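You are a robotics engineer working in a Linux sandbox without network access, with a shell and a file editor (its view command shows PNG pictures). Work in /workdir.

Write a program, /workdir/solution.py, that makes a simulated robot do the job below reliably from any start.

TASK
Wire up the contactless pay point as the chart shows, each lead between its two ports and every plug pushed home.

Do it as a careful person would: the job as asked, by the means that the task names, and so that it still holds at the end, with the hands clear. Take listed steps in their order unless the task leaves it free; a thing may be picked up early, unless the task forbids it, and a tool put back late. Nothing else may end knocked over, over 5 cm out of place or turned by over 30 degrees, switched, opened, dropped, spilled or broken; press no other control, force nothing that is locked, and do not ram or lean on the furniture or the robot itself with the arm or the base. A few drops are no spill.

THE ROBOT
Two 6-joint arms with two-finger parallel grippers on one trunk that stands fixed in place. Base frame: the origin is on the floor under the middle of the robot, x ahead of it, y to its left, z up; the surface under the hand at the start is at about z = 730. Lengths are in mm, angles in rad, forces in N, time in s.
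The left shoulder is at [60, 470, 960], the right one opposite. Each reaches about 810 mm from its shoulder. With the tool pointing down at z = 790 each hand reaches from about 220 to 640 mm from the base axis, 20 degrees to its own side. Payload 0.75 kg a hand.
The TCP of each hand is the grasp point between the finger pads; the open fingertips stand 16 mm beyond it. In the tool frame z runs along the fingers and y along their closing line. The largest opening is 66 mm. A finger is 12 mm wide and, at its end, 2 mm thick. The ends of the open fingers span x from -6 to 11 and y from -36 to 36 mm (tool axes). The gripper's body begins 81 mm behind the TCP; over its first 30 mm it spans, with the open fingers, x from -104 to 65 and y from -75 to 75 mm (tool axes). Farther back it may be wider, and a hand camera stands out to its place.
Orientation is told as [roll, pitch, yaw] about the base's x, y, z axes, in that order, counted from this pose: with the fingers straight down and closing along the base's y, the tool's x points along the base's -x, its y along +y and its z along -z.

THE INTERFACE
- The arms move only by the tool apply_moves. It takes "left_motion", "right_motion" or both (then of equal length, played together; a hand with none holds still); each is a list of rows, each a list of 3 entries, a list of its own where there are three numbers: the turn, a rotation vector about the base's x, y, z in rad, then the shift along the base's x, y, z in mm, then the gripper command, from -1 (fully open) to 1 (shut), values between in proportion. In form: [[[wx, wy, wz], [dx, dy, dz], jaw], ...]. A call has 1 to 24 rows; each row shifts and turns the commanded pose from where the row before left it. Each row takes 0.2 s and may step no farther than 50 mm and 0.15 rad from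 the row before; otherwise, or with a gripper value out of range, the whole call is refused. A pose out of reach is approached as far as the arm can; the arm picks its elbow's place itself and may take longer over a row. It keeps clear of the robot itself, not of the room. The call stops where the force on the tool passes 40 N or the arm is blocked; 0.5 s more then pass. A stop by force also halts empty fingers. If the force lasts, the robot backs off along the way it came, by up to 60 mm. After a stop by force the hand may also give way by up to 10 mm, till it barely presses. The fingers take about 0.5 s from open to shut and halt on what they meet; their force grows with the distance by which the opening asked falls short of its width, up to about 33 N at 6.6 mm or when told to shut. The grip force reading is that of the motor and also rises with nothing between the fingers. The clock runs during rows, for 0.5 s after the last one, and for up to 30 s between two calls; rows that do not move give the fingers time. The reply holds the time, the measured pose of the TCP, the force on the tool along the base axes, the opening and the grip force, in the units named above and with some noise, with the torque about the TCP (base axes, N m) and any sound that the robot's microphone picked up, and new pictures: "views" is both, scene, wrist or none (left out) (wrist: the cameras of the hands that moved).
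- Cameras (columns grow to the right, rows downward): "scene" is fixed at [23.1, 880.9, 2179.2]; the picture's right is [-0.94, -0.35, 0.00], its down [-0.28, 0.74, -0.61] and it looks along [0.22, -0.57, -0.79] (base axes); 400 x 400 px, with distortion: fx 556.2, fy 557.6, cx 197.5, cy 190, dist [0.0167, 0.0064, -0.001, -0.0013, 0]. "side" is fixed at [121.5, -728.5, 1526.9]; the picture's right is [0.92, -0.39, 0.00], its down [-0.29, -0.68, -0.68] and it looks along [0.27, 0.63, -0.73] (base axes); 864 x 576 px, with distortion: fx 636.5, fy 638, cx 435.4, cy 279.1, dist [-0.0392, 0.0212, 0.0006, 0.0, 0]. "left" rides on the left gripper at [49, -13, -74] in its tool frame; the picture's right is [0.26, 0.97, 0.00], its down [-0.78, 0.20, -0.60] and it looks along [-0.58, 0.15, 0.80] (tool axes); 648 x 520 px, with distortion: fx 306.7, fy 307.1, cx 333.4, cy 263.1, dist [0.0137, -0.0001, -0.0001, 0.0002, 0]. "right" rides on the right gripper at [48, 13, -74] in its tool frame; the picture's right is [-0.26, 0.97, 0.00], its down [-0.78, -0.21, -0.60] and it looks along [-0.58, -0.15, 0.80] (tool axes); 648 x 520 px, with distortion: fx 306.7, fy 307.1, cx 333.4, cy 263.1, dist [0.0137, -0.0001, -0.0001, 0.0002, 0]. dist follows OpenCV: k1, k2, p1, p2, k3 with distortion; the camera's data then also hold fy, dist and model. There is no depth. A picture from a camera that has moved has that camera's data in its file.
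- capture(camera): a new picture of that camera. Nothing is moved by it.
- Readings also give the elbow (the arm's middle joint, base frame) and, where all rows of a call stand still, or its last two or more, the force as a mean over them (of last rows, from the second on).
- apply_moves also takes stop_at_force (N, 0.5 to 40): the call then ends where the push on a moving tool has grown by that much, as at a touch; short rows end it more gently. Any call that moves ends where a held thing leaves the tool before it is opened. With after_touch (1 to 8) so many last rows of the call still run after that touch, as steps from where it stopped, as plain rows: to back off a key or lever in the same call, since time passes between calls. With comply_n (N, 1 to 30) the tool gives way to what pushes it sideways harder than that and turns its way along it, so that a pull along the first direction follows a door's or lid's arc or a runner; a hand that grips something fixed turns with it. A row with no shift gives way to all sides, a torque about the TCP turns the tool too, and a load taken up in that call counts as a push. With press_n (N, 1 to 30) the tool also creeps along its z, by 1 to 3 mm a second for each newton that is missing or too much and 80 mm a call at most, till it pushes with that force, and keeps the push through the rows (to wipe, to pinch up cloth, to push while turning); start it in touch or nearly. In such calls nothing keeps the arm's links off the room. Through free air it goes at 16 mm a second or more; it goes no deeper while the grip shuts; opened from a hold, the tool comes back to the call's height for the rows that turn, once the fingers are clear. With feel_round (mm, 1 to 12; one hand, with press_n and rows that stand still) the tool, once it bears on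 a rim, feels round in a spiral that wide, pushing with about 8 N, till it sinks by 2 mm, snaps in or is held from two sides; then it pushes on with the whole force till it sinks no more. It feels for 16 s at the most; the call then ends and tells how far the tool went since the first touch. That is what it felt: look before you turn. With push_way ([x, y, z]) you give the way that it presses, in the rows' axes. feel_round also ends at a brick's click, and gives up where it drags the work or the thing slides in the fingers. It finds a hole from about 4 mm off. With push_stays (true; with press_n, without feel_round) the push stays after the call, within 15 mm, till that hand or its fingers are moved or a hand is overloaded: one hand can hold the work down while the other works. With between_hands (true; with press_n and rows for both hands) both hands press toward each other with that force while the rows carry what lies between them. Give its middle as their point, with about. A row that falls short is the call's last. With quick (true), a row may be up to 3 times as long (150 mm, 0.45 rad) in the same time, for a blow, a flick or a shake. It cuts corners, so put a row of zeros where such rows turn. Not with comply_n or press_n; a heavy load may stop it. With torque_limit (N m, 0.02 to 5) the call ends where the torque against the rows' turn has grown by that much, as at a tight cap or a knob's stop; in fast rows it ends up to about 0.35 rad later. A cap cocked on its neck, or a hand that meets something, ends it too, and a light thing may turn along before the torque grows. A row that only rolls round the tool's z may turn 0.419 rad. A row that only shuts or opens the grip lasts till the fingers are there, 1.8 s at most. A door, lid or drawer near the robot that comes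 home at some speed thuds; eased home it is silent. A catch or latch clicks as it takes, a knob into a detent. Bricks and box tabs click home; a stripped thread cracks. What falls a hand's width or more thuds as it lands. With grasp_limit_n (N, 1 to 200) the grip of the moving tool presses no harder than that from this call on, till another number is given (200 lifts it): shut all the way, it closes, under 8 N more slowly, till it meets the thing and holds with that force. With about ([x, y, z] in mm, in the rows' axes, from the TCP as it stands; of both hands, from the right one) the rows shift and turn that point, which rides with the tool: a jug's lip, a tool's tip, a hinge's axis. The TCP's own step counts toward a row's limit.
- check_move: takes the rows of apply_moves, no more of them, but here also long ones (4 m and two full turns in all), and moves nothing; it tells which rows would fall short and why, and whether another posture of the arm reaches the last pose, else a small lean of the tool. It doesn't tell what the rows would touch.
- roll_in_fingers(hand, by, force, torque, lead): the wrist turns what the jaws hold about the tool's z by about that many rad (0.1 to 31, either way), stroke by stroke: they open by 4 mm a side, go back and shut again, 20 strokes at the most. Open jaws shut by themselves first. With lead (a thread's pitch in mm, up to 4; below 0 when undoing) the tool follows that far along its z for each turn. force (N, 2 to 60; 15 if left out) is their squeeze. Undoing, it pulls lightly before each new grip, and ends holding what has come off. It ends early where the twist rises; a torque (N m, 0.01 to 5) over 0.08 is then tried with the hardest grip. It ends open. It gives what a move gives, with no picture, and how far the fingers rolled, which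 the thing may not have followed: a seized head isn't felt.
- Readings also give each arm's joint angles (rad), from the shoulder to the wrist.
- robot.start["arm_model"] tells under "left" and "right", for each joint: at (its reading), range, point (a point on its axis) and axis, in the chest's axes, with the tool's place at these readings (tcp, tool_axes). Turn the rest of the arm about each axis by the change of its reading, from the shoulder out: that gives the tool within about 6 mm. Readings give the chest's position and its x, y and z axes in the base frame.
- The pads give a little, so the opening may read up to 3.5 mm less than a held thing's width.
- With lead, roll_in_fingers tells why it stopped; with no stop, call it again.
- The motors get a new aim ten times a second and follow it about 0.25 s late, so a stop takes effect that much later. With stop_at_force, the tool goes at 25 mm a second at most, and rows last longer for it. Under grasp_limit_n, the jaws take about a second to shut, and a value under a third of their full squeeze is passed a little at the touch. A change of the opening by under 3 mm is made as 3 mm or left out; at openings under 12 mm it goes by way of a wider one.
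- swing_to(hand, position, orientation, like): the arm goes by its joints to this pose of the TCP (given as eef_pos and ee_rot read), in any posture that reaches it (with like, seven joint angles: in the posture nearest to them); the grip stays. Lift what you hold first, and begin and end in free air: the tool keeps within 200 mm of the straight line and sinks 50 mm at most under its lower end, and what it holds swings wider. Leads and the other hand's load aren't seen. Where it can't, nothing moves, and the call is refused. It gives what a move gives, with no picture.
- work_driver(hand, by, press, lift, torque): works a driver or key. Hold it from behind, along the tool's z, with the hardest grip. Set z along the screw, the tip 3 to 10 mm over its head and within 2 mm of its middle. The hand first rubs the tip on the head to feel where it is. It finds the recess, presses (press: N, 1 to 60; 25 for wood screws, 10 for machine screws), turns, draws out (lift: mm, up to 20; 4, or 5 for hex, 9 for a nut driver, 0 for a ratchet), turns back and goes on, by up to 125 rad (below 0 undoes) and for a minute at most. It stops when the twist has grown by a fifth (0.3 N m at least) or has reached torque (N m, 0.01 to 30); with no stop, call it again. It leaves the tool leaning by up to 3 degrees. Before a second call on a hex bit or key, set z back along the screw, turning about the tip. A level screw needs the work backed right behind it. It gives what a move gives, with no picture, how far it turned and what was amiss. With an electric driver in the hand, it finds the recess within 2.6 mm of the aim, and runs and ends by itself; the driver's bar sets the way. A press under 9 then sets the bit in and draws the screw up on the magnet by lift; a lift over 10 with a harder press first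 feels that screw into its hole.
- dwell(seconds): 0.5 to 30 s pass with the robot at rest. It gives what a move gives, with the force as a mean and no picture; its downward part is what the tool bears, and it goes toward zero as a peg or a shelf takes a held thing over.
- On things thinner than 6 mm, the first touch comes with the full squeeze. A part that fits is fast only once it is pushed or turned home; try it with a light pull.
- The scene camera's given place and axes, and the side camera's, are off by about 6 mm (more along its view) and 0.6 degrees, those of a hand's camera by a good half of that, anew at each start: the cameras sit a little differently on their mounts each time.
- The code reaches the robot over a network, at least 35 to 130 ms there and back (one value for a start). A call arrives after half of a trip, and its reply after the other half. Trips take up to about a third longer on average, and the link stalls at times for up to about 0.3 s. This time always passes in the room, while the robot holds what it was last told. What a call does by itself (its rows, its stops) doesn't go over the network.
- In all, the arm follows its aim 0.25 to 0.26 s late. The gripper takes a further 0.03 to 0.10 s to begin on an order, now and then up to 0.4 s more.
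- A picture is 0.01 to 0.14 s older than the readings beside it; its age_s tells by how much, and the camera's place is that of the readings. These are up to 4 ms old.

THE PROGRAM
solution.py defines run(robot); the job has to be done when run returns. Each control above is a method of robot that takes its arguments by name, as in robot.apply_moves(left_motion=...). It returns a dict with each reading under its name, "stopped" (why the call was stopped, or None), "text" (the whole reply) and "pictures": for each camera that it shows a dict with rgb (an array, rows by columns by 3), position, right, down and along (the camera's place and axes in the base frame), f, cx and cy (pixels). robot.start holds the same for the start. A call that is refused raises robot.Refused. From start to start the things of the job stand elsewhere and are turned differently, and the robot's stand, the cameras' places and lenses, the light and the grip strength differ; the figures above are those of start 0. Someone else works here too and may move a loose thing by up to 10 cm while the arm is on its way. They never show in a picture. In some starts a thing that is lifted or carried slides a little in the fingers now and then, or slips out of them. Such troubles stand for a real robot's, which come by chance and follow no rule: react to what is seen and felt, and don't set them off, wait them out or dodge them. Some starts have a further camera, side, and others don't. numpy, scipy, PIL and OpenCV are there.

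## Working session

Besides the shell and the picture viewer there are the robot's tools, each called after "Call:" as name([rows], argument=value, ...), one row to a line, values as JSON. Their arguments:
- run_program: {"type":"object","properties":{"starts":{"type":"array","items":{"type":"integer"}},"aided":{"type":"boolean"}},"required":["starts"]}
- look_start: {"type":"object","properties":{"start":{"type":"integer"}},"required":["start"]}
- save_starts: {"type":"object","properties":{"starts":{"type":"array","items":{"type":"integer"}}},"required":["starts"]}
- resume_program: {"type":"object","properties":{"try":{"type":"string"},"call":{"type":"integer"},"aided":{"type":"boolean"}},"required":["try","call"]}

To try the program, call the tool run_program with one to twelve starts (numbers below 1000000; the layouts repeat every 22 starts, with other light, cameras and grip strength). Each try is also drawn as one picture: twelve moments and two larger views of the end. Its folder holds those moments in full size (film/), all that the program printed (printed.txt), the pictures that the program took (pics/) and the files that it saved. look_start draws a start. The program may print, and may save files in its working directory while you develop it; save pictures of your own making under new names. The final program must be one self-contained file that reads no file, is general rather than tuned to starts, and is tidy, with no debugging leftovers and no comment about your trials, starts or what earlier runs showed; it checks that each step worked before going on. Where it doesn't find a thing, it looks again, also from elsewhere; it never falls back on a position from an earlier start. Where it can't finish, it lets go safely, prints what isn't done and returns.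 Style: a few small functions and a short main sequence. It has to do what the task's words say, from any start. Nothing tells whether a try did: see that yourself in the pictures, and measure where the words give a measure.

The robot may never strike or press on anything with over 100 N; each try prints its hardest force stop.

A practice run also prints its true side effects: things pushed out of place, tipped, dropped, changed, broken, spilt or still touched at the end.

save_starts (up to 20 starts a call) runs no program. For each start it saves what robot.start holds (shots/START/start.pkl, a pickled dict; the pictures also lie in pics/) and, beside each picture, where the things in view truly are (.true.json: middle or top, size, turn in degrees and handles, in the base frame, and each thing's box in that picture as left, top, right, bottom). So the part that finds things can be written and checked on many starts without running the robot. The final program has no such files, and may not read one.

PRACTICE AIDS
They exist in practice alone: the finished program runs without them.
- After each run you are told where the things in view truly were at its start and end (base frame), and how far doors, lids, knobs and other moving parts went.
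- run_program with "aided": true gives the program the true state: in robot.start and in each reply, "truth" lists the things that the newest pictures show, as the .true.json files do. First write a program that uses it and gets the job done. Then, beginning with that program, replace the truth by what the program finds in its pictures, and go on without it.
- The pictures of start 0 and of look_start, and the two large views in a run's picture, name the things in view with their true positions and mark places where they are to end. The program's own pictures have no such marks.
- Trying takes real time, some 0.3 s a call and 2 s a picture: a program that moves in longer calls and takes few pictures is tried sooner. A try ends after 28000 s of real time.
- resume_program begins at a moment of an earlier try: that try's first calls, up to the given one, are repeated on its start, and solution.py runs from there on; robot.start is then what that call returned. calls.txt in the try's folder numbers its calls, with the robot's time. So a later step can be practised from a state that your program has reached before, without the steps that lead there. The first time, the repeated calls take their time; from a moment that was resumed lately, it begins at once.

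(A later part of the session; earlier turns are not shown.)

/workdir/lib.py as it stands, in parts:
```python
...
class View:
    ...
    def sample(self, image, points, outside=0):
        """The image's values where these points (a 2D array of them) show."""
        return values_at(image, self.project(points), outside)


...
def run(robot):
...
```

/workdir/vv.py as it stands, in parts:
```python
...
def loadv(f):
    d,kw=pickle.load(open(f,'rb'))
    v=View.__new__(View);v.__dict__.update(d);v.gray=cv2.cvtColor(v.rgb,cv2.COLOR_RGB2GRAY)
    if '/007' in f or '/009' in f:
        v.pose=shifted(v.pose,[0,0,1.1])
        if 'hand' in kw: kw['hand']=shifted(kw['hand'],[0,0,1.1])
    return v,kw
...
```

Call:
run_program(starts=[72,74,75,76,77,79,80,81,82,84,95])

```text
start 72: the program ran to its end; ended at 546 s after 403 calls; force stops 2, the hardest at 40 N; side effects: none; picture: runs/025_start72/film.png
truly, at the start (base frame, mm): green lead middle [317.0, 379.0, 732.0]; green plug middle [446.0, 384.0, 734.0], turned -114.0 degrees; green plug middle [399.0, 278.0, 735.0], turned -114.0 degrees; grey lead middle [323.0, 178.0, 732.0]; grey plug middle [446.0, 220.0, 735.0], turned -98.0 degrees; grey plug middle [431.0, 105.0, 735.0], turned -98.0 degrees; yellow lead middle [282.0, 86.0, 734.0]; yellow plug middle [396.0, 153.0, 736.0], turned -86.0 degrees; yellow plug middle [404.0, 37.0, 736.0], turned -85.0 degrees; red lead middle [350.0, -252.0, 733.0]; red plug middle [465.0, -190.0, 736.0], turned -88.0 degrees; red plug middle [469.0, -306.0, 736.0], turned -88.0 degrees
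truly, at the end (base frame, mm): green lead middle [423.0, 249.0, 750.0]; green plug middle [523.0, 380.0, 766.0], turned -89.0 degrees; green plug middle [524.0, 120.0, 766.0], turned -91.0 degrees; grey lead middle [413.0, 159.0, 745.0]; grey plug middle [524.0, 240.0, 766.0], turned -90.0 degrees; grey plug middle [524.0, 70.0, 766.0], turned -90.0 degrees; yellow lead middle [412.0, -61.0, 746.0]; yellow plug middle [526.0, 20.0, 766.0], turned -89.0 degrees; yellow plug middle [526.0, -140.0, 766.0], turned -90.0 degrees; red lead middle [419.0, -148.0, 749.0]; red plug middle [525.0, -30.0, 766.0], turned -89.0 degrees; red plug middle [525.0, -265.0, 766.0], turned -90.0 degrees; column middle [405.0, -435.0, 743.0], turned -90.0 degrees; sea disc middle [400.0, -515.0, 736.0], turned -90.0 degrees; bell foot middle [490.0, -475.0, 738.0], turned -90.0 degrees; boat hull middle [310.0, -572.0, 743.0], turned -90.0 degrees

start 74: the program ran to its end; ended at 560 s after 439 calls; force stops 0; side effects: none; picture: runs/025_start74/film.png
truly, at the start (base frame, mm): green lead middle [270.0, 146.0, 732.0]; green plug middle [357.0, 242.0, 734.0], turned -69.0 degrees; green plug middle [400.0, 134.0, 735.0], turned -69.0 degrees; grey lead middle [255.0, 19.0, 736.0]; grey plug middle [314.0, 139.0, 735.0], turned -51.0 degrees; grey plug middle [379.0, 44.0, 735.0], turned -51.0 degrees; yellow lead middle [273.0, -54.0, 733.0]; yellow plug middle [404.0, -38.0, 736.0], turned -109.0 degrees; yellow plug middle [366.0, -149.0, 737.0], turned -108.0 degrees; red lead middle [323.0, -185.0, 733.0]; red plug middle [442.0, -132.0, 736.0], turned -93.0 degrees; red plug middle [438.0, -248.0, 736.0], turned -92.0 degrees; column middle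 [355.0, -485.0, 743.0], turned -90.0 degrees
truly, at the end (base frame, mm): green lead middle [374.0, 200.0, 746.0]; green plug middle [473.0, 330.0, 766.0], turned -90.0 degrees; green plug middle [474.0, 70.0, 766.0], turned -90.0 degrees; grey lead middle [362.0, 107.0, 747.0]; grey plug middle [474.0, 190.0, 766.0], turned -90.0 degrees; grey plug middle [474.0, 20.0, 766.0], turned -90.0 degrees; yellow lead middle [361.0, -111.0, 747.0]; yellow plug middle [476.0, -31.0, 766.0], turned -88.0 degrees; yellow plug middle [476.0, -190.0, 766.0], turned -90.0 degrees; red lead middle [370.0, -198.0, 747.0]; red plug middle [475.0, -80.0, 766.0], turned -90.0 degrees; red plug middle [475.0, -315.0, 766.0], turned -90.0 degrees; column middle [355.0, -485.0, 743.0], turned -90.0 degrees; bell foot middle [440.0, -525.0, 738.0], turned -90.0 degrees; sea disc middle [350.0, -565.0, 736.0], turned -90.0 degrees; round tier middle [440.0, -630.0, 739.0], turned -90.0 degrees

start 75: the program ran to its end; ended at 528 s after 403 calls; force stops 3, the hardest at 41 N; side effects: none; picture: runs/025_start75/film.png
truly, at the start (base frame, mm): green lead middle [303.0, 236.0, 732.0]; green plug middle [416.0, 300.0, 734.0], turned -87.0 degrees; green plug middle [423.0, 184.0, 735.0], turned -87.0 degrees; grey lead middle [361.0, -30.0, 732.0]; grey plug middle [429.0, 83.0, 735.0], turned -58.0 degrees; grey plug middle [489.0, -16.0, 735.0], turned -56.0 degrees; yellow lead middle [340.0, -136.0, 734.0]; yellow plug middle [464.0, -87.0, 737.0], turned -85.0 degrees; yellow plug middle [454.0, -184.0, 736.0], turned -88.0 degrees; red lead middle [322.0, -275.0, 733.0]; red plug middle [453.0, -263.0, 736.0], turned -110.0 degrees; red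 plug middle [410.0, -370.0, 736.0], turned -112.0 degrees
truly, at the end (base frame, mm): green lead middle [424.0, 149.0, 750.0]; green plug middle [523.0, 280.0, 766.0], turned -90.0 degrees; green plug middle [524.0, 20.0, 766.0], turned -90.0 degrees; grey lead middle [412.0, 60.0, 747.0]; grey plug middle [524.0, 140.0, 766.0], turned -90.0 degrees; grey plug middle [524.0, -30.0, 766.0], turned -90.0 degrees; yellow lead middle [411.0, -161.0, 746.0]; yellow plug middle [526.0, -80.0, 766.0], turned -89.0 degrees; yellow plug middle [526.0, -240.0, 766.0], turned -90.0 degrees; red lead middle [419.0, -248.0, 748.0]; red plug middle [525.0, -130.0, 766.0], turned -90.0 degrees; red plug middle [525.0, -365.0, 766.0], turned -90.0 degrees; column middle [405.0, -535.0, 743.0], turned -90.0 degrees; bell foot middle [490.0, -575.0, 738.0], turned -90.0 degrees; sea disc middle [400.0, -615.0, 736.0], turned -90.0 degrees; boat hull middle [310.0, -672.0, 743.0], turned -90.0 degrees

start 76: the program ran to its end; ended at 505 s after 382 calls; force stops 0; side effects: none; picture: runs/025_start76/film.png
truly, at the start (base frame, mm): green lead middle [315.0, 104.0, 732.0]; green plug middle [401.0, 200.0, 734.0], turned -69.0 degrees; green plug middle [445.0, 93.0, 735.0], turned -69.0 degrees; grey lead middle [266.0, -71.0, 733.0]; grey plug middle [375.0, 1.0, 735.0], turned -85.0 degrees; grey plug middle [388.0, -116.0, 735.0], turned -82.0 degrees; yellow lead middle [366.0, -135.0, 733.0]; yellow plug middle [475.0, -60.0, 736.0], turned -82.0 degrees; yellow plug middle [492.0, -175.0, 736.0], turned -82.0 degrees; red lead middle [332.0, -328.0, 733.0]; red plug middle [454.0, -283.0, 736.0], turned -96.0 degrees; red plug middle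 [442.0, -398.0, 736.0], turned -96.0 degrees
truly, at the end (base frame, mm): green lead middle [424.0, 151.0, 747.0]; green plug middle [523.0, 280.0, 766.0], turned -90.0 degrees; green plug middle [524.0, 20.0, 766.0], turned -90.0 degrees; grey lead middle [412.0, 57.0, 747.0]; grey plug middle [524.0, 140.0, 766.0], turned -90.0 degrees; grey plug middle [524.0, -30.0, 766.0], turned -90.0 degrees; yellow lead middle [412.0, -161.0, 746.0]; yellow plug middle [527.0, -80.0, 766.0], turned -90.0 degrees; yellow plug middle [527.0, -240.0, 766.0], turned -90.0 degrees; red lead middle [419.0, -248.0, 748.0]; red plug middle [525.0, -130.0, 766.0], turned -90.0 degrees; red plug middle [525.0, -365.0, 766.0], turned -90.0 degrees; column middle [405.0, -535.0, 743.0], turned -90.0 degrees; bell foot middle [490.0, -575.0, 738.0], turned -90.0 degrees; sea disc middle [400.0, -615.0, 736.0], turned -90.0 degrees; boat hull middle [310.0, -672.0, 743.0], turned -90.0 degrees

start 77: the program ran to its end; ended at 698 s after 501 calls; force stops 3, the hardest at 40 N; side effects: none; picture: runs/025_start77/film.png
truly, at the start (base frame, mm): green lead middle [258.0, 166.0, 732.0]; green plug middle [336.0, 269.0, 734.0], turned -64.0 degrees; green plug middle [388.0, 165.0, 735.0], turned -64.0 degrees; grey lead middle [312.0, 28.0, 732.0]; grey plug middle [427.0, 90.0, 735.0], turned -88.0 degrees; grey plug middle [431.0, -26.0, 735.0], turned -88.0 degrees; yellow lead middle [333.0, -116.0, 733.0]; yellow plug middle [454.0, -62.0, 736.0], turned -92.0 degrees; yellow plug middle [450.0, -178.0, 736.0], turned -92.0 degrees; red lead middle [333.0, -343.0, 733.0]; red plug middle [455.0, -299.0, 736.0], turned -96.0 degrees; red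 plug middle [443.0, -414.0, 736.0], turned -96.0 degrees
truly, at the end (base frame, mm): green lead middle [422.0, 147.0, 752.0]; green plug middle [523.0, 279.0, 766.0], turned -88.0 degrees; green plug middle [524.0, 20.0, 766.0], turned -90.0 degrees; grey lead middle [419.0, 63.0, 754.0]; grey plug middle [524.0, 140.0, 766.0], turned -90.0 degrees; grey plug middle [524.0, -30.0, 766.0], turned -90.0 degrees; yellow lead middle [411.0, -162.0, 746.0]; yellow plug middle [526.0, -80.0, 766.0], turned -89.0 degrees; yellow plug middle [526.0, -240.0, 766.0], turned -90.0 degrees; red lead middle [419.0, -248.0, 749.0]; red plug middle [525.0, -130.0, 766.0], turned -90.0 degrees; red plug middle [524.0, -365.0, 766.0], turned -90.0 degrees; column middle [405.0, -535.0, 743.0], turned -90.0 degrees; bell foot middle [490.0, -575.0, 738.0], turned -90.0 degrees; sea disc middle [400.0, -615.0, 736.0], turned -90.0 degrees; boat hull middle [310.0, -672.0, 743.0], turned -90.0 degrees

start 79: the program ran to its end; ended at 514 s after 378 calls; force stops 1, the hardest at 40 N; side effects: none; picture: runs/025_start79/film.png
truly, at the start (base frame, mm): green lead middle [274.0, 339.0, 732.0]; green plug middle [378.0, 416.0, 734.0], turned -80.0 degrees; green plug middle [399.0, 302.0, 735.0], turned -80.0 degrees; grey lead middle [355.0, 134.0, 732.0]; grey plug middle [427.0, 241.0, 735.0], turned -59.0 degrees; grey plug middle [486.0, 144.0, 735.0], turned -64.0 degrees; yellow lead middle [364.0, -14.0, 733.0]; yellow plug middle [470.0, 71.0, 736.0], turned -71.0 degrees; yellow plug middle [487.0, -38.0, 736.0], turned -80.0 degrees; red lead middle [350.0, -183.0, 733.0]; red plug middle [456.0, -108.0, 736.0], turned -81.0 degrees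; red plug middle [474.0, -223.0, 736.0], turned -81.0 degrees
truly, at the end (base frame, mm): green lead middle [423.0, 250.0, 748.0]; green plug middle [523.0, 379.0, 766.0], turned -88.0 degrees; green plug middle [524.0, 120.0, 766.0], turned -90.0 degrees; grey lead middle [412.0, 152.0, 752.0]; grey plug middle [524.0, 240.0, 766.0], turned -90.0 degrees; grey plug middle [524.0, 69.0, 767.0], turned -88.0 degrees; yellow lead middle [411.0, -58.0, 747.0]; yellow plug middle [526.0, 20.0, 766.0], turned -90.0 degrees; yellow plug middle [526.0, -140.0, 766.0], turned -90.0 degrees; red lead middle [420.0, -148.0, 747.0]; red plug middle [525.0, -30.0, 766.0], turned -90.0 degrees; red plug middle [525.0, -265.0, 766.0], turned -90.0 degrees; column middle [405.0, -435.0, 743.0], turned -90.0 degrees; sea disc middle [400.0, -515.0, 736.0], turned -90.0 degrees; bell foot middle [490.0, -475.0, 738.0], turned -90.0 degrees; boat hull middle [310.0, -572.0, 743.0], turned -90.0 degrees

start 80: the program ran to its end; ended at 780 s after 596 calls; force stops 3, the hardest at 40 N; side effects: none; picture: runs/025_start80/film.png
truly, at the start (base frame, mm): green lead middle [309.0, 115.0, 733.0]; green plug middle [378.0, 224.0, 734.0], turned -59.0 degrees; green plug middle [439.0, 126.0, 735.0], turned -60.0 degrees; grey lead middle [295.0, 53.0, 734.0]; grey plug middle [425.0, 55.0, 736.0], turned -114.0 degrees; grey plug middle [376.0, -50.0, 736.0], turned -117.0 degrees; yellow lead middle [340.0, -86.0, 733.0]; yellow plug middle [468.0, -55.0, 736.0], turned -104.0 degrees; yellow plug middle [443.0, -169.0, 736.0], turned -103.0 degrees; red lead middle [304.0, -335.0, 733.0]; red plug middle [433.0, -318.0, 736.0], turned -109.0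 degrees; red plug middle [395.0, -428.0, 736.0], turned -109.0 degrees; column middle [405.0, -585.0, 743.0], turned -90.0 degrees
truly, at the end (base frame, mm): green lead middle [432.0, 86.0, 748.0]; green plug middle [523.0, 230.0, 766.0], turned -89.0 degrees; green plug middle [524.0, -30.0, 766.0], turned -90.0 degrees; grey lead middle [441.0, -28.0, 747.0]; grey plug middle [524.0, 90.0, 766.0], turned -90.0 degrees; grey plug middle [524.0, -80.0, 767.0], turned -90.0 degrees; yellow lead middle [415.0, -195.0, 745.0]; yellow plug middle [526.0, -130.0, 766.0], turned -89.0 degrees; yellow plug middle [526.0, -289.0, 766.0], turned -91.0 degrees; red lead middle [420.0, -298.0, 747.0]; red plug middle [525.0, -180.0, 766.0], turned -89.0 degrees; red plug middle [525.0, -415.0, 766.0], turned -90.0 degrees; column middle [405.0, -585.0, 743.0], turned -90.0 degrees; bell foot middle [490.0, -625.0, 738.0], turned -90.0 degrees; sea disc middle [400.0, -665.0, 736.0], turned -90.0 degrees

start 81: the program ran to its end; ended at 561 s after 425 calls; force stops 0; side effects: none; picture: runs/025_start81/film.png
truly, at the start (base frame, mm): green lead middle [330.0, 416.0, 732.0]; green plug middle [459.0, 406.0, 734.0], turned -121.0 degrees; green plug middle [400.0, 306.0, 735.0], turned -121.0 degrees; grey lead middle [355.0, 149.0, 732.0]; grey plug middle [440.0, 247.0, 735.0], turned -67.0 degrees; grey plug middle [485.0, 140.0, 735.0], turned -67.0 degrees; yellow lead middle [337.0, 7.0, 733.0]; yellow plug middle [459.0, 58.0, 736.0], turned -93.0 degrees; yellow plug middle [452.0, -57.0, 736.0], turned -93.0 degrees; red lead middle [252.0, -232.0, 732.0]; red plug middle [331.0, -128.0, 736.0], turned -64.0 degrees; red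 plug middle [383.0, -232.0, 736.0], turned -64.0 degrees
truly, at the end (base frame, mm): green lead middle [423.0, 249.0, 751.0]; green plug middle [523.0, 380.0, 766.0], turned -89.0 degrees; green plug middle [524.0, 120.0, 767.0], turned -90.0 degrees; grey lead middle [412.0, 159.0, 747.0]; grey plug middle [524.0, 240.0, 766.0], turned -90.0 degrees; grey plug middle [524.0, 70.0, 767.0], turned -90.0 degrees; yellow lead middle [412.0, -61.0, 746.0]; yellow plug middle [526.0, 20.0, 766.0], turned -90.0 degrees; yellow plug middle [526.0, -140.0, 766.0], turned -90.0 degrees; red lead middle [419.0, -148.0, 748.0]; red plug middle [525.0, -30.0, 766.0], turned -90.0 degrees; red plug middle [525.0, -265.0, 766.0], turned -90.0 degrees; column middle [405.0, -435.0, 743.0], turned -90.0 degrees; sea disc middle [400.0, -515.0, 736.0], turned -90.0 degrees; bell foot middle [490.0, -475.0, 738.0], turned -90.0 degrees; boat hull middle [310.0, -572.0, 743.0], turned -90.0 degrees

start 82: the program ran to its end; ended at 529 s after 397 calls; force stops 1, the hardest at 40 N; side effects: none; picture: runs/025_start82/film.png
truly, at the start (base frame, mm): green lead middle [264.0, 363.0, 732.0]; green plug middle [382.0, 417.0, 734.0], turned -92.0 degrees; green plug middle [379.0, 301.0, 735.0], turned -92.0 degrees; grey lead middle [330.0, -3.0, 732.0]; grey plug middle [417.0, 88.0, 735.0], turned -71.0 degrees; grey plug middle [463.0, -17.0, 735.0], turned -74.0 degrees; yellow lead middle [350.0, -21.0, 734.0]; yellow plug middle [472.0, 28.0, 736.0], turned -92.0 degrees; yellow plug middle [465.0, -86.0, 736.0], turned -95.0 degrees; red lead middle [317.0, -150.0, 734.0]; red plug middle [442.0, -147.0, 736.0], turned -116.0 degrees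; red plug middle [403.0, -256.0, 736.0], turned -120.0 degrees
truly, at the end (base frame, mm): green lead middle [424.0, 249.0, 747.0]; green plug middle [523.0, 380.0, 766.0], turned -89.0 degrees; green plug middle [524.0, 120.0, 766.0], turned -90.0 degrees; grey lead middle [423.0, 124.0, 746.0]; grey plug middle [524.0, 240.0, 766.0], turned -89.0 degrees; grey plug middle [524.0, 70.0, 765.0], turned -89.0 degrees; yellow lead middle [414.0, -45.0, 746.0]; yellow plug middle [526.0, 20.0, 766.0], turned -90.0 degrees; yellow plug middle [526.0, -140.0, 766.0], turned -90.0 degrees; red lead middle [420.0, -148.0, 747.0]; red plug middle [525.0, -30.0, 766.0], turned -90.0 degrees; red plug middle [525.0, -265.0, 766.0], turned -90.0 degrees; column middle [405.0, -435.0, 743.0], turned -90.0 degrees; sea disc middle [400.0, -515.0, 736.0], turned -90.0 degrees; bell foot middle [490.0, -475.0, 738.0], turned -90.0 degrees; boat hull middle [310.0, -572.0, 743.0], turned -90.0 degrees

start 84: the program ran to its end; ended at 610 s after 472 calls; force stops 0; side effects: none; picture: runs/025_start84/film.png
truly, at the start (base frame, mm): green lead middle [289.0, 376.0, 732.0]; green plug middle [419.0, 381.0, 734.0], turned -114.0 degrees; green plug middle [372.0, 275.0, 735.0], turned -114.0 degrees; grey lead middle [282.0, 163.0, 732.0]; grey plug middle [412.0, 171.0, 735.0], turned -113.0 degrees; grey plug middle [367.0, 64.0, 735.0], turned -113.0 degrees; yellow lead middle [282.0, -92.0, 733.0]; yellow plug middle [381.0, -4.0, 736.0], turned -75.0 degrees; yellow plug middle [412.0, -116.0, 736.0], turned -75.0 degrees; red lead middle [287.0, -274.0, 733.0]; red plug middle [379.0, -181.0, 736.0], turned -71.0 degrees; red plug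 middle [417.0, -291.0, 736.0], turned -71.0 degrees
truly, at the end (base frame, mm): green lead middle [373.0, 201.0, 749.0]; green plug middle [473.0, 330.0, 766.0], turned -90.0 degrees; green plug middle [474.0, 70.0, 766.0], turned -90.0 degrees; grey lead middle [362.0, 107.0, 746.0]; grey plug middle [474.0, 190.0, 766.0], turned -90.0 degrees; grey plug middle [474.0, 20.0, 766.0], turned -90.0 degrees; yellow lead middle [361.0, -110.0, 747.0]; yellow plug middle [476.0, -30.0, 766.0], turned -89.0 degrees; yellow plug middle [476.0, -190.0, 766.0], turned -90.0 degrees; red lead middle [370.0, -198.0, 746.0]; red plug middle [475.0, -80.0, 766.0], turned -90.0 degrees; red plug middle [475.0, -315.0, 766.0], turned -90.0 degrees; column middle [355.0, -485.0, 743.0], turned -90.0 degrees; bell foot middle [440.0, -525.0, 738.0], turned -90.0 degrees; sea disc middle [350.0, -565.0, 736.0], turned -90.0 degrees; boat hull middle [260.0, -622.0, 743.0], turned -90.0 degrees

start 95: the program ran to its end; ended at 710 s after 514 calls; force stops 3, the hardest at 44 N; side effects: none; picture: runs/025_start95/film.png
truly, at the start (base frame, mm): green lead middle [299.0, 365.0, 732.0]; green plug middle [416.0, 420.0, 734.0], turned -92.0 degrees; green plug middle [414.0, 304.0, 735.0], turned -92.0 degrees; grey lead middle [295.0, -19.0, 732.0]; grey plug middle [375.0, 87.0, 735.0], turned -62.0 degrees; grey plug middle [424.0, -18.0, 735.0], turned -67.0 degrees; yellow lead middle [294.0, -33.0, 734.0]; yellow plug middle [403.0, 40.0, 736.0], turned -81.0 degrees; yellow plug middle [421.0, -75.0, 736.0], turned -83.0 degrees; red lead middle [304.0, -317.0, 733.0]; red plug middle [371.0, -205.0, 736.0], turned -57.0 degrees;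 red plug middle [434.0, -303.0, 736.0], turned -57.0 degrees; wiring chart middle [742.0, 40.0, 903.0], turned -92.0 degrees; column middle [355.0, -435.0, 743.0], turned -90.0 degrees
truly, at the end (base frame, mm): green lead middle [374.0, 250.0, 749.0]; green plug middle [473.0, 380.0, 766.0], turned -90.0 degrees; green plug middle [474.0, 120.0, 766.0], turned -90.0 degrees; grey lead middle [363.0, 148.0, 746.0]; grey plug middle [474.0, 240.0, 766.0], turned -90.0 degrees; grey plug middle [474.0, 70.0, 766.0], turned -90.0 degrees; yellow lead middle [362.0, -61.0, 746.0]; yellow plug middle [476.0, 20.0, 766.0], turned -90.0 degrees; yellow plug middle [476.0, -140.0, 766.0], turned -90.0 degrees; red lead middle [369.0, -148.0, 748.0]; red plug middle [475.0, -30.0, 766.0], turned -90.0 degrees; red plug middle [475.0, -265.0, 766.0], turned -90.0 degrees; column middle [355.0, -435.0, 743.0], turned -90.0 degrees; bell foot middle [440.0, -475.0, 738.0], turned -90.0 degrees; sea disc middle [350.0, -515.0, 736.0], turned -90.0 degrees; boat hull middle [260.0, -572.0, 743.0], turned -90.0 degrees
```

```bash
cd /workdir && cat > summ2.py <<'EOF'
import sys,subprocess,re
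for l in subprocess.run(['python','summ.py',sys.argv[1]],capture_output=True,text=True).stdout.split('\n'):
    t=re.sub(r'!covered 0.0[0-5]|!slid \S+ \S+','',l)
    if l.startswith('##'): print(l[:200])
    elif l.startswith('check'):
        if l.count('S')!=8 or 'reseat' in l or min(map(float,re.findall(r'S(\d\.\d+)',l)))<.6: print('  ',l[:700])
    elif '!' in t or 'LOST' in t or 'jamm' in t or t.count('>')!=1 and t.count('>miss')!=1 or t.count('|')>1+('relay' in t): print('  ',l[:900])
EOF
python summ2.py 025; grep -h "^seated red battery" runs/025_start77/dev.txt; grep -B8 "OUTCOME red battery" runs/025_start77/dev.txt | cut -c1-130
```

```text
## 025_start72 539.0 48.4 727.9] END 546.00 67.05 255 
   p5@228 -138,-8,5,r,0.6:036 -137,-2,7,r,0.6:038 |q0.93 up-2.0 !slid 0.47 0.72 put down [-162.0 -48.0 6.5] -162,-48,0,r,0.4:043 |q0.95 up-2.4 >home F23[13.7 -0.4 -0.9] S0.95/-0.3
## 025_start74 483.1 -3.6 729.2] END 560.00 64.93 257 
   p5@252 -125,-145,-20,r,0.33:040 !near 0.69 [20.5 -13.2 6.1 1.8 6.1 -0.1] -123,-140,-12,r,0.33:042 -124,-143,-17,r,0.33:043 |q0.96 up-3.4 >home F24[13.8 -1.6 -0.9] S0.91/-0.4
   p6@304 -87,-32,-18,r,0.54:050 -85,-35,5,r,0.54:051 |q0.85 up-0.3 >miss F12[1.4 0.9 -0.6] >miss F12[1.0 3.5 -2.1] >home F24[13.5 -1.5 -0.9] S0.72/0.5
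## 025_start75  541.9 -55.2 727.5] END 527.80 63.08 254 
   p1@82 -129,-316,-21,r,0.26:008 |q0.95 up-1.4 LOST S0.00/-3.2 S0.00/-2.9 -131,-320,-24,r,0.26:013 |q0.95 up-0.8 >home F19[10.3 -0.6 -0.7] S0.97/-0.7
## 025_start76 541.0 -54.6 728.2] END 504.60 63.26 255 
   p1@77 -98,-344,-6,r,0.2:008 !near 0.81 [25.9 -1.8 0.3 2.6 6.5 2.4] -95,-338,-6,r,0.2:010 -95,-342,-5,r,0.2:011 |q0.99 up-2.0 >home F19[11.2 -0.4 -1.4] S0.95/-0.8
## 025_start77  543.5 -50.3 734.1] END 698.10 80.98 261 
   p0@40 -202,324,26,l,0.33:001 |q1.00 up-0.4 LOST S0.00/-6.2 S0.00/-1.2 -208,343,36,l,0.33:006 |q0.99 up0.0 >home F15[5.7 0.7 -0.8] S0.98/-1.0
   p3@179 -151,220,26,l,0.66:027 -141,213,-22,l,0.6:028 |q0.86 up-0.9 !covered 0.05 !short 29.91 put down [-98.0 240.0 5.0] !short 15.40 !short 31.76 -98,240,0,l,0.66:032 |q0.83 up0.0 >home F23[9.8 -0.7 -0.5] S1.00/1.0
   check S0.98/-0.5 S0.88/-0.3 S1.00/-1.5 reseat |q0.91 up0.3 >nosn F32[8.8 -0.2 1.5] S1.00/0.5 S0.68/0.3 S0.95/-0.4 S0.92/0.1 S0.98/-0.1
## 025_start79 544.5 45.5 728.2] END 514.00 61.02 246 
## 025_start80 .0 541.9 -105.3 731.6] END 779.80 101.37 263 
   p4@249 -164,55,-27,r,0.54:039 -200,20,-75,r,0.47:040 |q0.86 up0.2 !slid 0.30 0.79 put down [-162.0 32.0 5.0] -162,32,0,r,0.54:045 -165,15,-37,r,0.54:046 |q0.70 up0.5 >home F19[8.2 -0.5 0.1] S0.84/-0.2
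   p6@358 -74,50,-12,r,0.47:060 -71,44,29,r,0.4:061 |q0.91 up0.2 >miss F12[0.4 1.4 -0.7] >miss F12[-0.0 1.5 -1.3] >miss F12[0.4 0.8 1.3] >miss F12[0.3 1.4 -3.2] >miss F12[0.4 3.1 -0.9] >home F28[13.4 -0.5 -0.5] S0.98/0.1
   check S1.00/-0.1 S0.97/-0.6 S1.00/-2.7 reseat |q1.00 up-0.2 >nosn F32[9.2 -0.2 1.2]STOP S1.00/0.2 S0.87/-1.6 reseat |q0.80 up-0.3 >nosn F28[8.3 -0.4 2.5]STOP S1.00/-0.3 S0.95/0.3 S1.00/-0.3
## 025_start81  544.1 45.8 730.2] END 561.40 62.06 252 
## 025_start82 0 541.6 51.0 733.6] END 528.70 63.00 250 
   p6@279 -69,-16,-1,l,0.66:044 -41,-8,-27,l,0.66:045 |q0.98 up-3.0 !short 17.76 >home F27[13.7 -0.7 -0.0]STOP S1.00/0.8
## 025_start84 496.9 -4.7 728.4] END 610.20 67.70 257 
   p3@209 -118,280,-24,l,0.26:031 |q0.94 up-1.3 >miss F12[0.9 -2.3 -0.4] >miss F12[1.2 0.8 -0.9] >home F23[9.3 -0.8 -0.5] S1.00/-0.1
   check S0.98/-0.3 S0.83/-0.7 S0.99/-0.7 S1.00/-0.4 S0.88/-0.8 S0.94/-1.3 reseat |q0.99 up0.2 >nosn F32[12.4 1.1 0.5] S0.89/0.4 S1.00/0.2
## 025_start95 492.1 47.9 728.1] END 710.10 77.49 257 
   p6@294 -88,-5,9,l,0.54:044 -46,40,6,l,0.54:045 !near 0.95 [5.8 -0.1 7.9 -1.5 -1.1 0.5] |q0.95 up-8.8 put down [-106.0 -8.0 6.5] -106,-8,0,l,0.54:050 -100,-8,25,l,0.54:051 |q0.79 up-0.9 >home F23[14.3 -0.4 -0.5] S1.00/1.0
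   check S1.00/-0.5 S0.90/0.1 S0.97/-0.5 S1.00/0.1 S0.98/-3.7 reseat |q0.94 up0.7 >nosn F28[8.8 -0.9 -0.1]STOP S0.98/-0.5 S0.98/0.5 S0.97/0.4
   check S1.00/-0.7 S0.93/-0.6 S0.98/-0.0 S1.00/0.4 S1.00/-2.1 reseat |q0.96 up-2.0 >nosn F32[10.2 -0.7 0.7]STOP S0.98/-0.4 S1.00/0.4 S0.98/0.1
   
seated red battery pack 0.93 0.93 0.93 [1.2 0.5 1.7 0.1 -0.5 0.2]
seated red battery pack 0.88 0.88 0.88 [1.1 -0.2 1.5 -0.3 0.1 0.2]
seated red battery pack 0.93 0.95 0.93 [1.3 -0.2 1.0 -0.1 -0.1 0.2]
    F4 [3.1 -0.2 -0.4] [0.0 0.1 -0.2] [-8.6 -1.1 3.1] 5  
    F8 [4.1 -0.9 -0.4] [-0.1 -0.1 -0.1] [-13.2 -1.5 1.0] 10  
    F12 [5.6 -1.6 -0.5] [-0.1 -0.1 -0.2] [-18.3 -2.0 0.6] 15  
    F16 [6.8 -1.7 -0.7] [-0.1 -0.2 -0.1] [-21.1 -1.2 1.3] 22  
    F20 [8.8 -1.4 -0.6] [0.1 -0.5 -0.1] [-24.5 -1.1 -0.2] 27  
    F24 [11.2 -1.2 -0.8] [0.1 -0.6 -0.2] [-28.5 -1.1 -0.4] 33 ['heard: snap'] 
    F27 [11.1 -1.5 -0.6] [0.0 -0.3 -0.6] [-38.9 -2.3 2.1] 0  stopped in row 3 (right hand): the force on the tool passed its limit
    relax [11.1 -1.5 -0.6] [0.0 -0.3 -0.6] [-38.9 -2.3 2.1] 0  stopped in row 3 (right hand): the force on the tool passed its lim
OUTCOME red battery pack (0, 0) home 11.10
```

```bash
cd /workdir && sed -n '/===== check/,$p' runs/025_start95/dev.txt | grep -A16 "^seated grey till" | grep -v "^    -\|^  v\|^    2.2\|^seated [yr]" | cut -c1-150 | head -34; grep -A12 "##### port 3" runs/025_start77/dev.txt | head -0; grep -n "short\|put down" runs/025_start77/dev.txt; python vv.py 025_start77 5 0.38 'v02[7-9]*' 'v03[0-6]*'
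```

```text
seated grey till hub 0.98 1.00 0.98 [0.1 -1.0 5.3 -3.7 -2.2 -0.0]
===== reseat
down [0.3 0.1 0.0 -0.5 0.6 -0.7] [-6.5 7.6 3.1]
grip grey usb-a 0.94 0.41 0.72 15.90 17
    F4 [6.0 -0.6 -0.6] [0.0 -0.4 0.7] [-4.0 -2.1 8.0] 14  
    F8 [6.2 -0.6 -0.8] [0.1 -0.4 0.4] [-12.0 2.7 7.6] 28  
    F12 [6.4 -0.7 -0.7] [0.1 -0.4 0.3] [-18.3 7.0 5.3] 42  
    F16 [7.0 -1.0 -0.6] [0.1 -0.4 -0.0] [-19.0 2.8 4.3] 57  
    F20 [7.4 -0.9 -0.6] [0.2 -0.4 -0.2] [-28.8 11.8 2.8] 67  
--
seated grey till hub 1.00 1.00 1.00 [0.2 -1.7 0.2 -2.1 -0.5 0.0]
===== reseat
down [0.1 -0.1 0.4 -0.1 0.2 2.1] [-3.3 4.0 1.8]
grip grey usb-a 0.96 0.10 -2.01 16.10 17
    F4 [7.8 -0.3 -0.2] [-0.0 -0.1 0.2] [-4.2 -1.1 3.4] 17  
    F8 [7.8 -0.4 -0.2] [0.1 -0.1 -0.1] [-11.7 4.2 1.7] 30  
    F12 [7.9 -0.4 -0.3] [0.1 -0.1 0.1] [-14.7 2.0 1.9] 43  
    F16 [8.2 -0.5 -0.3] [0.2 -0.2 -0.2] [-20.1 4.6 1.8] 57  
    F20 [8.3 -0.6 -0.4] [0.2 -0.2 -0.1] [-23.5 4.1 2.0] 67  
--
seated grey till hub 0.88 0.88 0.88 [-0.3 -0.5 0.0 -0.5 -0.3 0.1]
END 710.10 77.49 257
110:!short 29.91
111:put down [-98.0 240.0 5.0]
112:!short 15.40
113:!short 31.76
152:put down [-162.0 32.0 5.0]
```

View /workdir/tmp/m1.png

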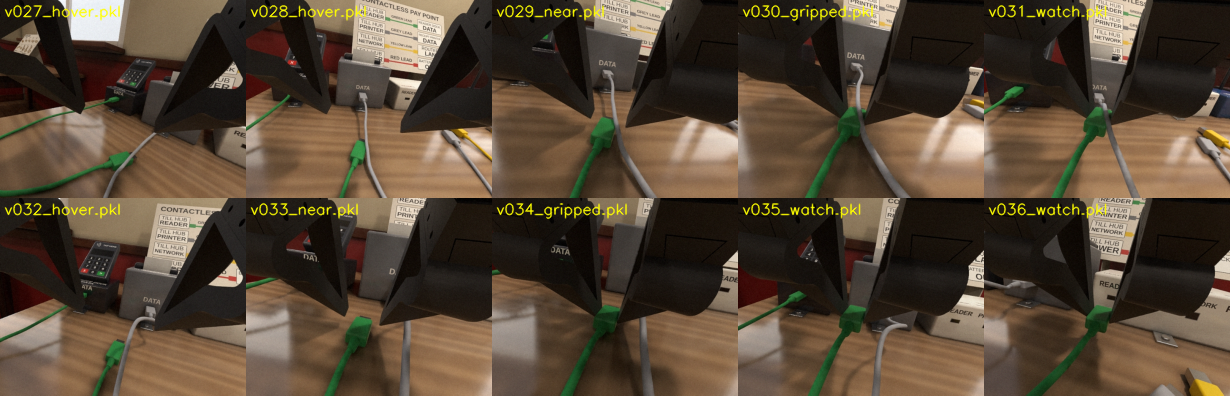

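```bash
cd /workdir && cat > t52.py <<'EOF'
from vv import *
ims={}
for d in sorted(glob.glob('runs/02[015]*')):
    s=int(d.split('start')[-1])%22
    if s in ims: continue
    best=None
    for f in sorted(glob.glob(d+'/v*_hover.pkl'))[:16]:
        v,kw=loadv(f)
        Y,Z=np.meshgrid(np.linspace(150,-160,190),np.linspace(290,75,130))
        im=v.sample(v.rgb,np.stack([252+(Z-173)*.15,Y,Z],-1))
        sc=(im.sum(2)>330).mean()
        if best is None or sc>best[0]: best=(sc,im[:,:,::-1].copy())
    ims[s]=best[1]
montage([ims[k] for k in sorted(ims)],6,labels=[str(k) for k in sorted(ims)]);print(sorted(ims))
EOF
python t52.py
```

```text
[0, 1, 2, 3, 4, 5, 6, 7, 8, 9, 10, 11, 12, 13, 14, 15, 16, 17, 18, 19, 20, 21]
```

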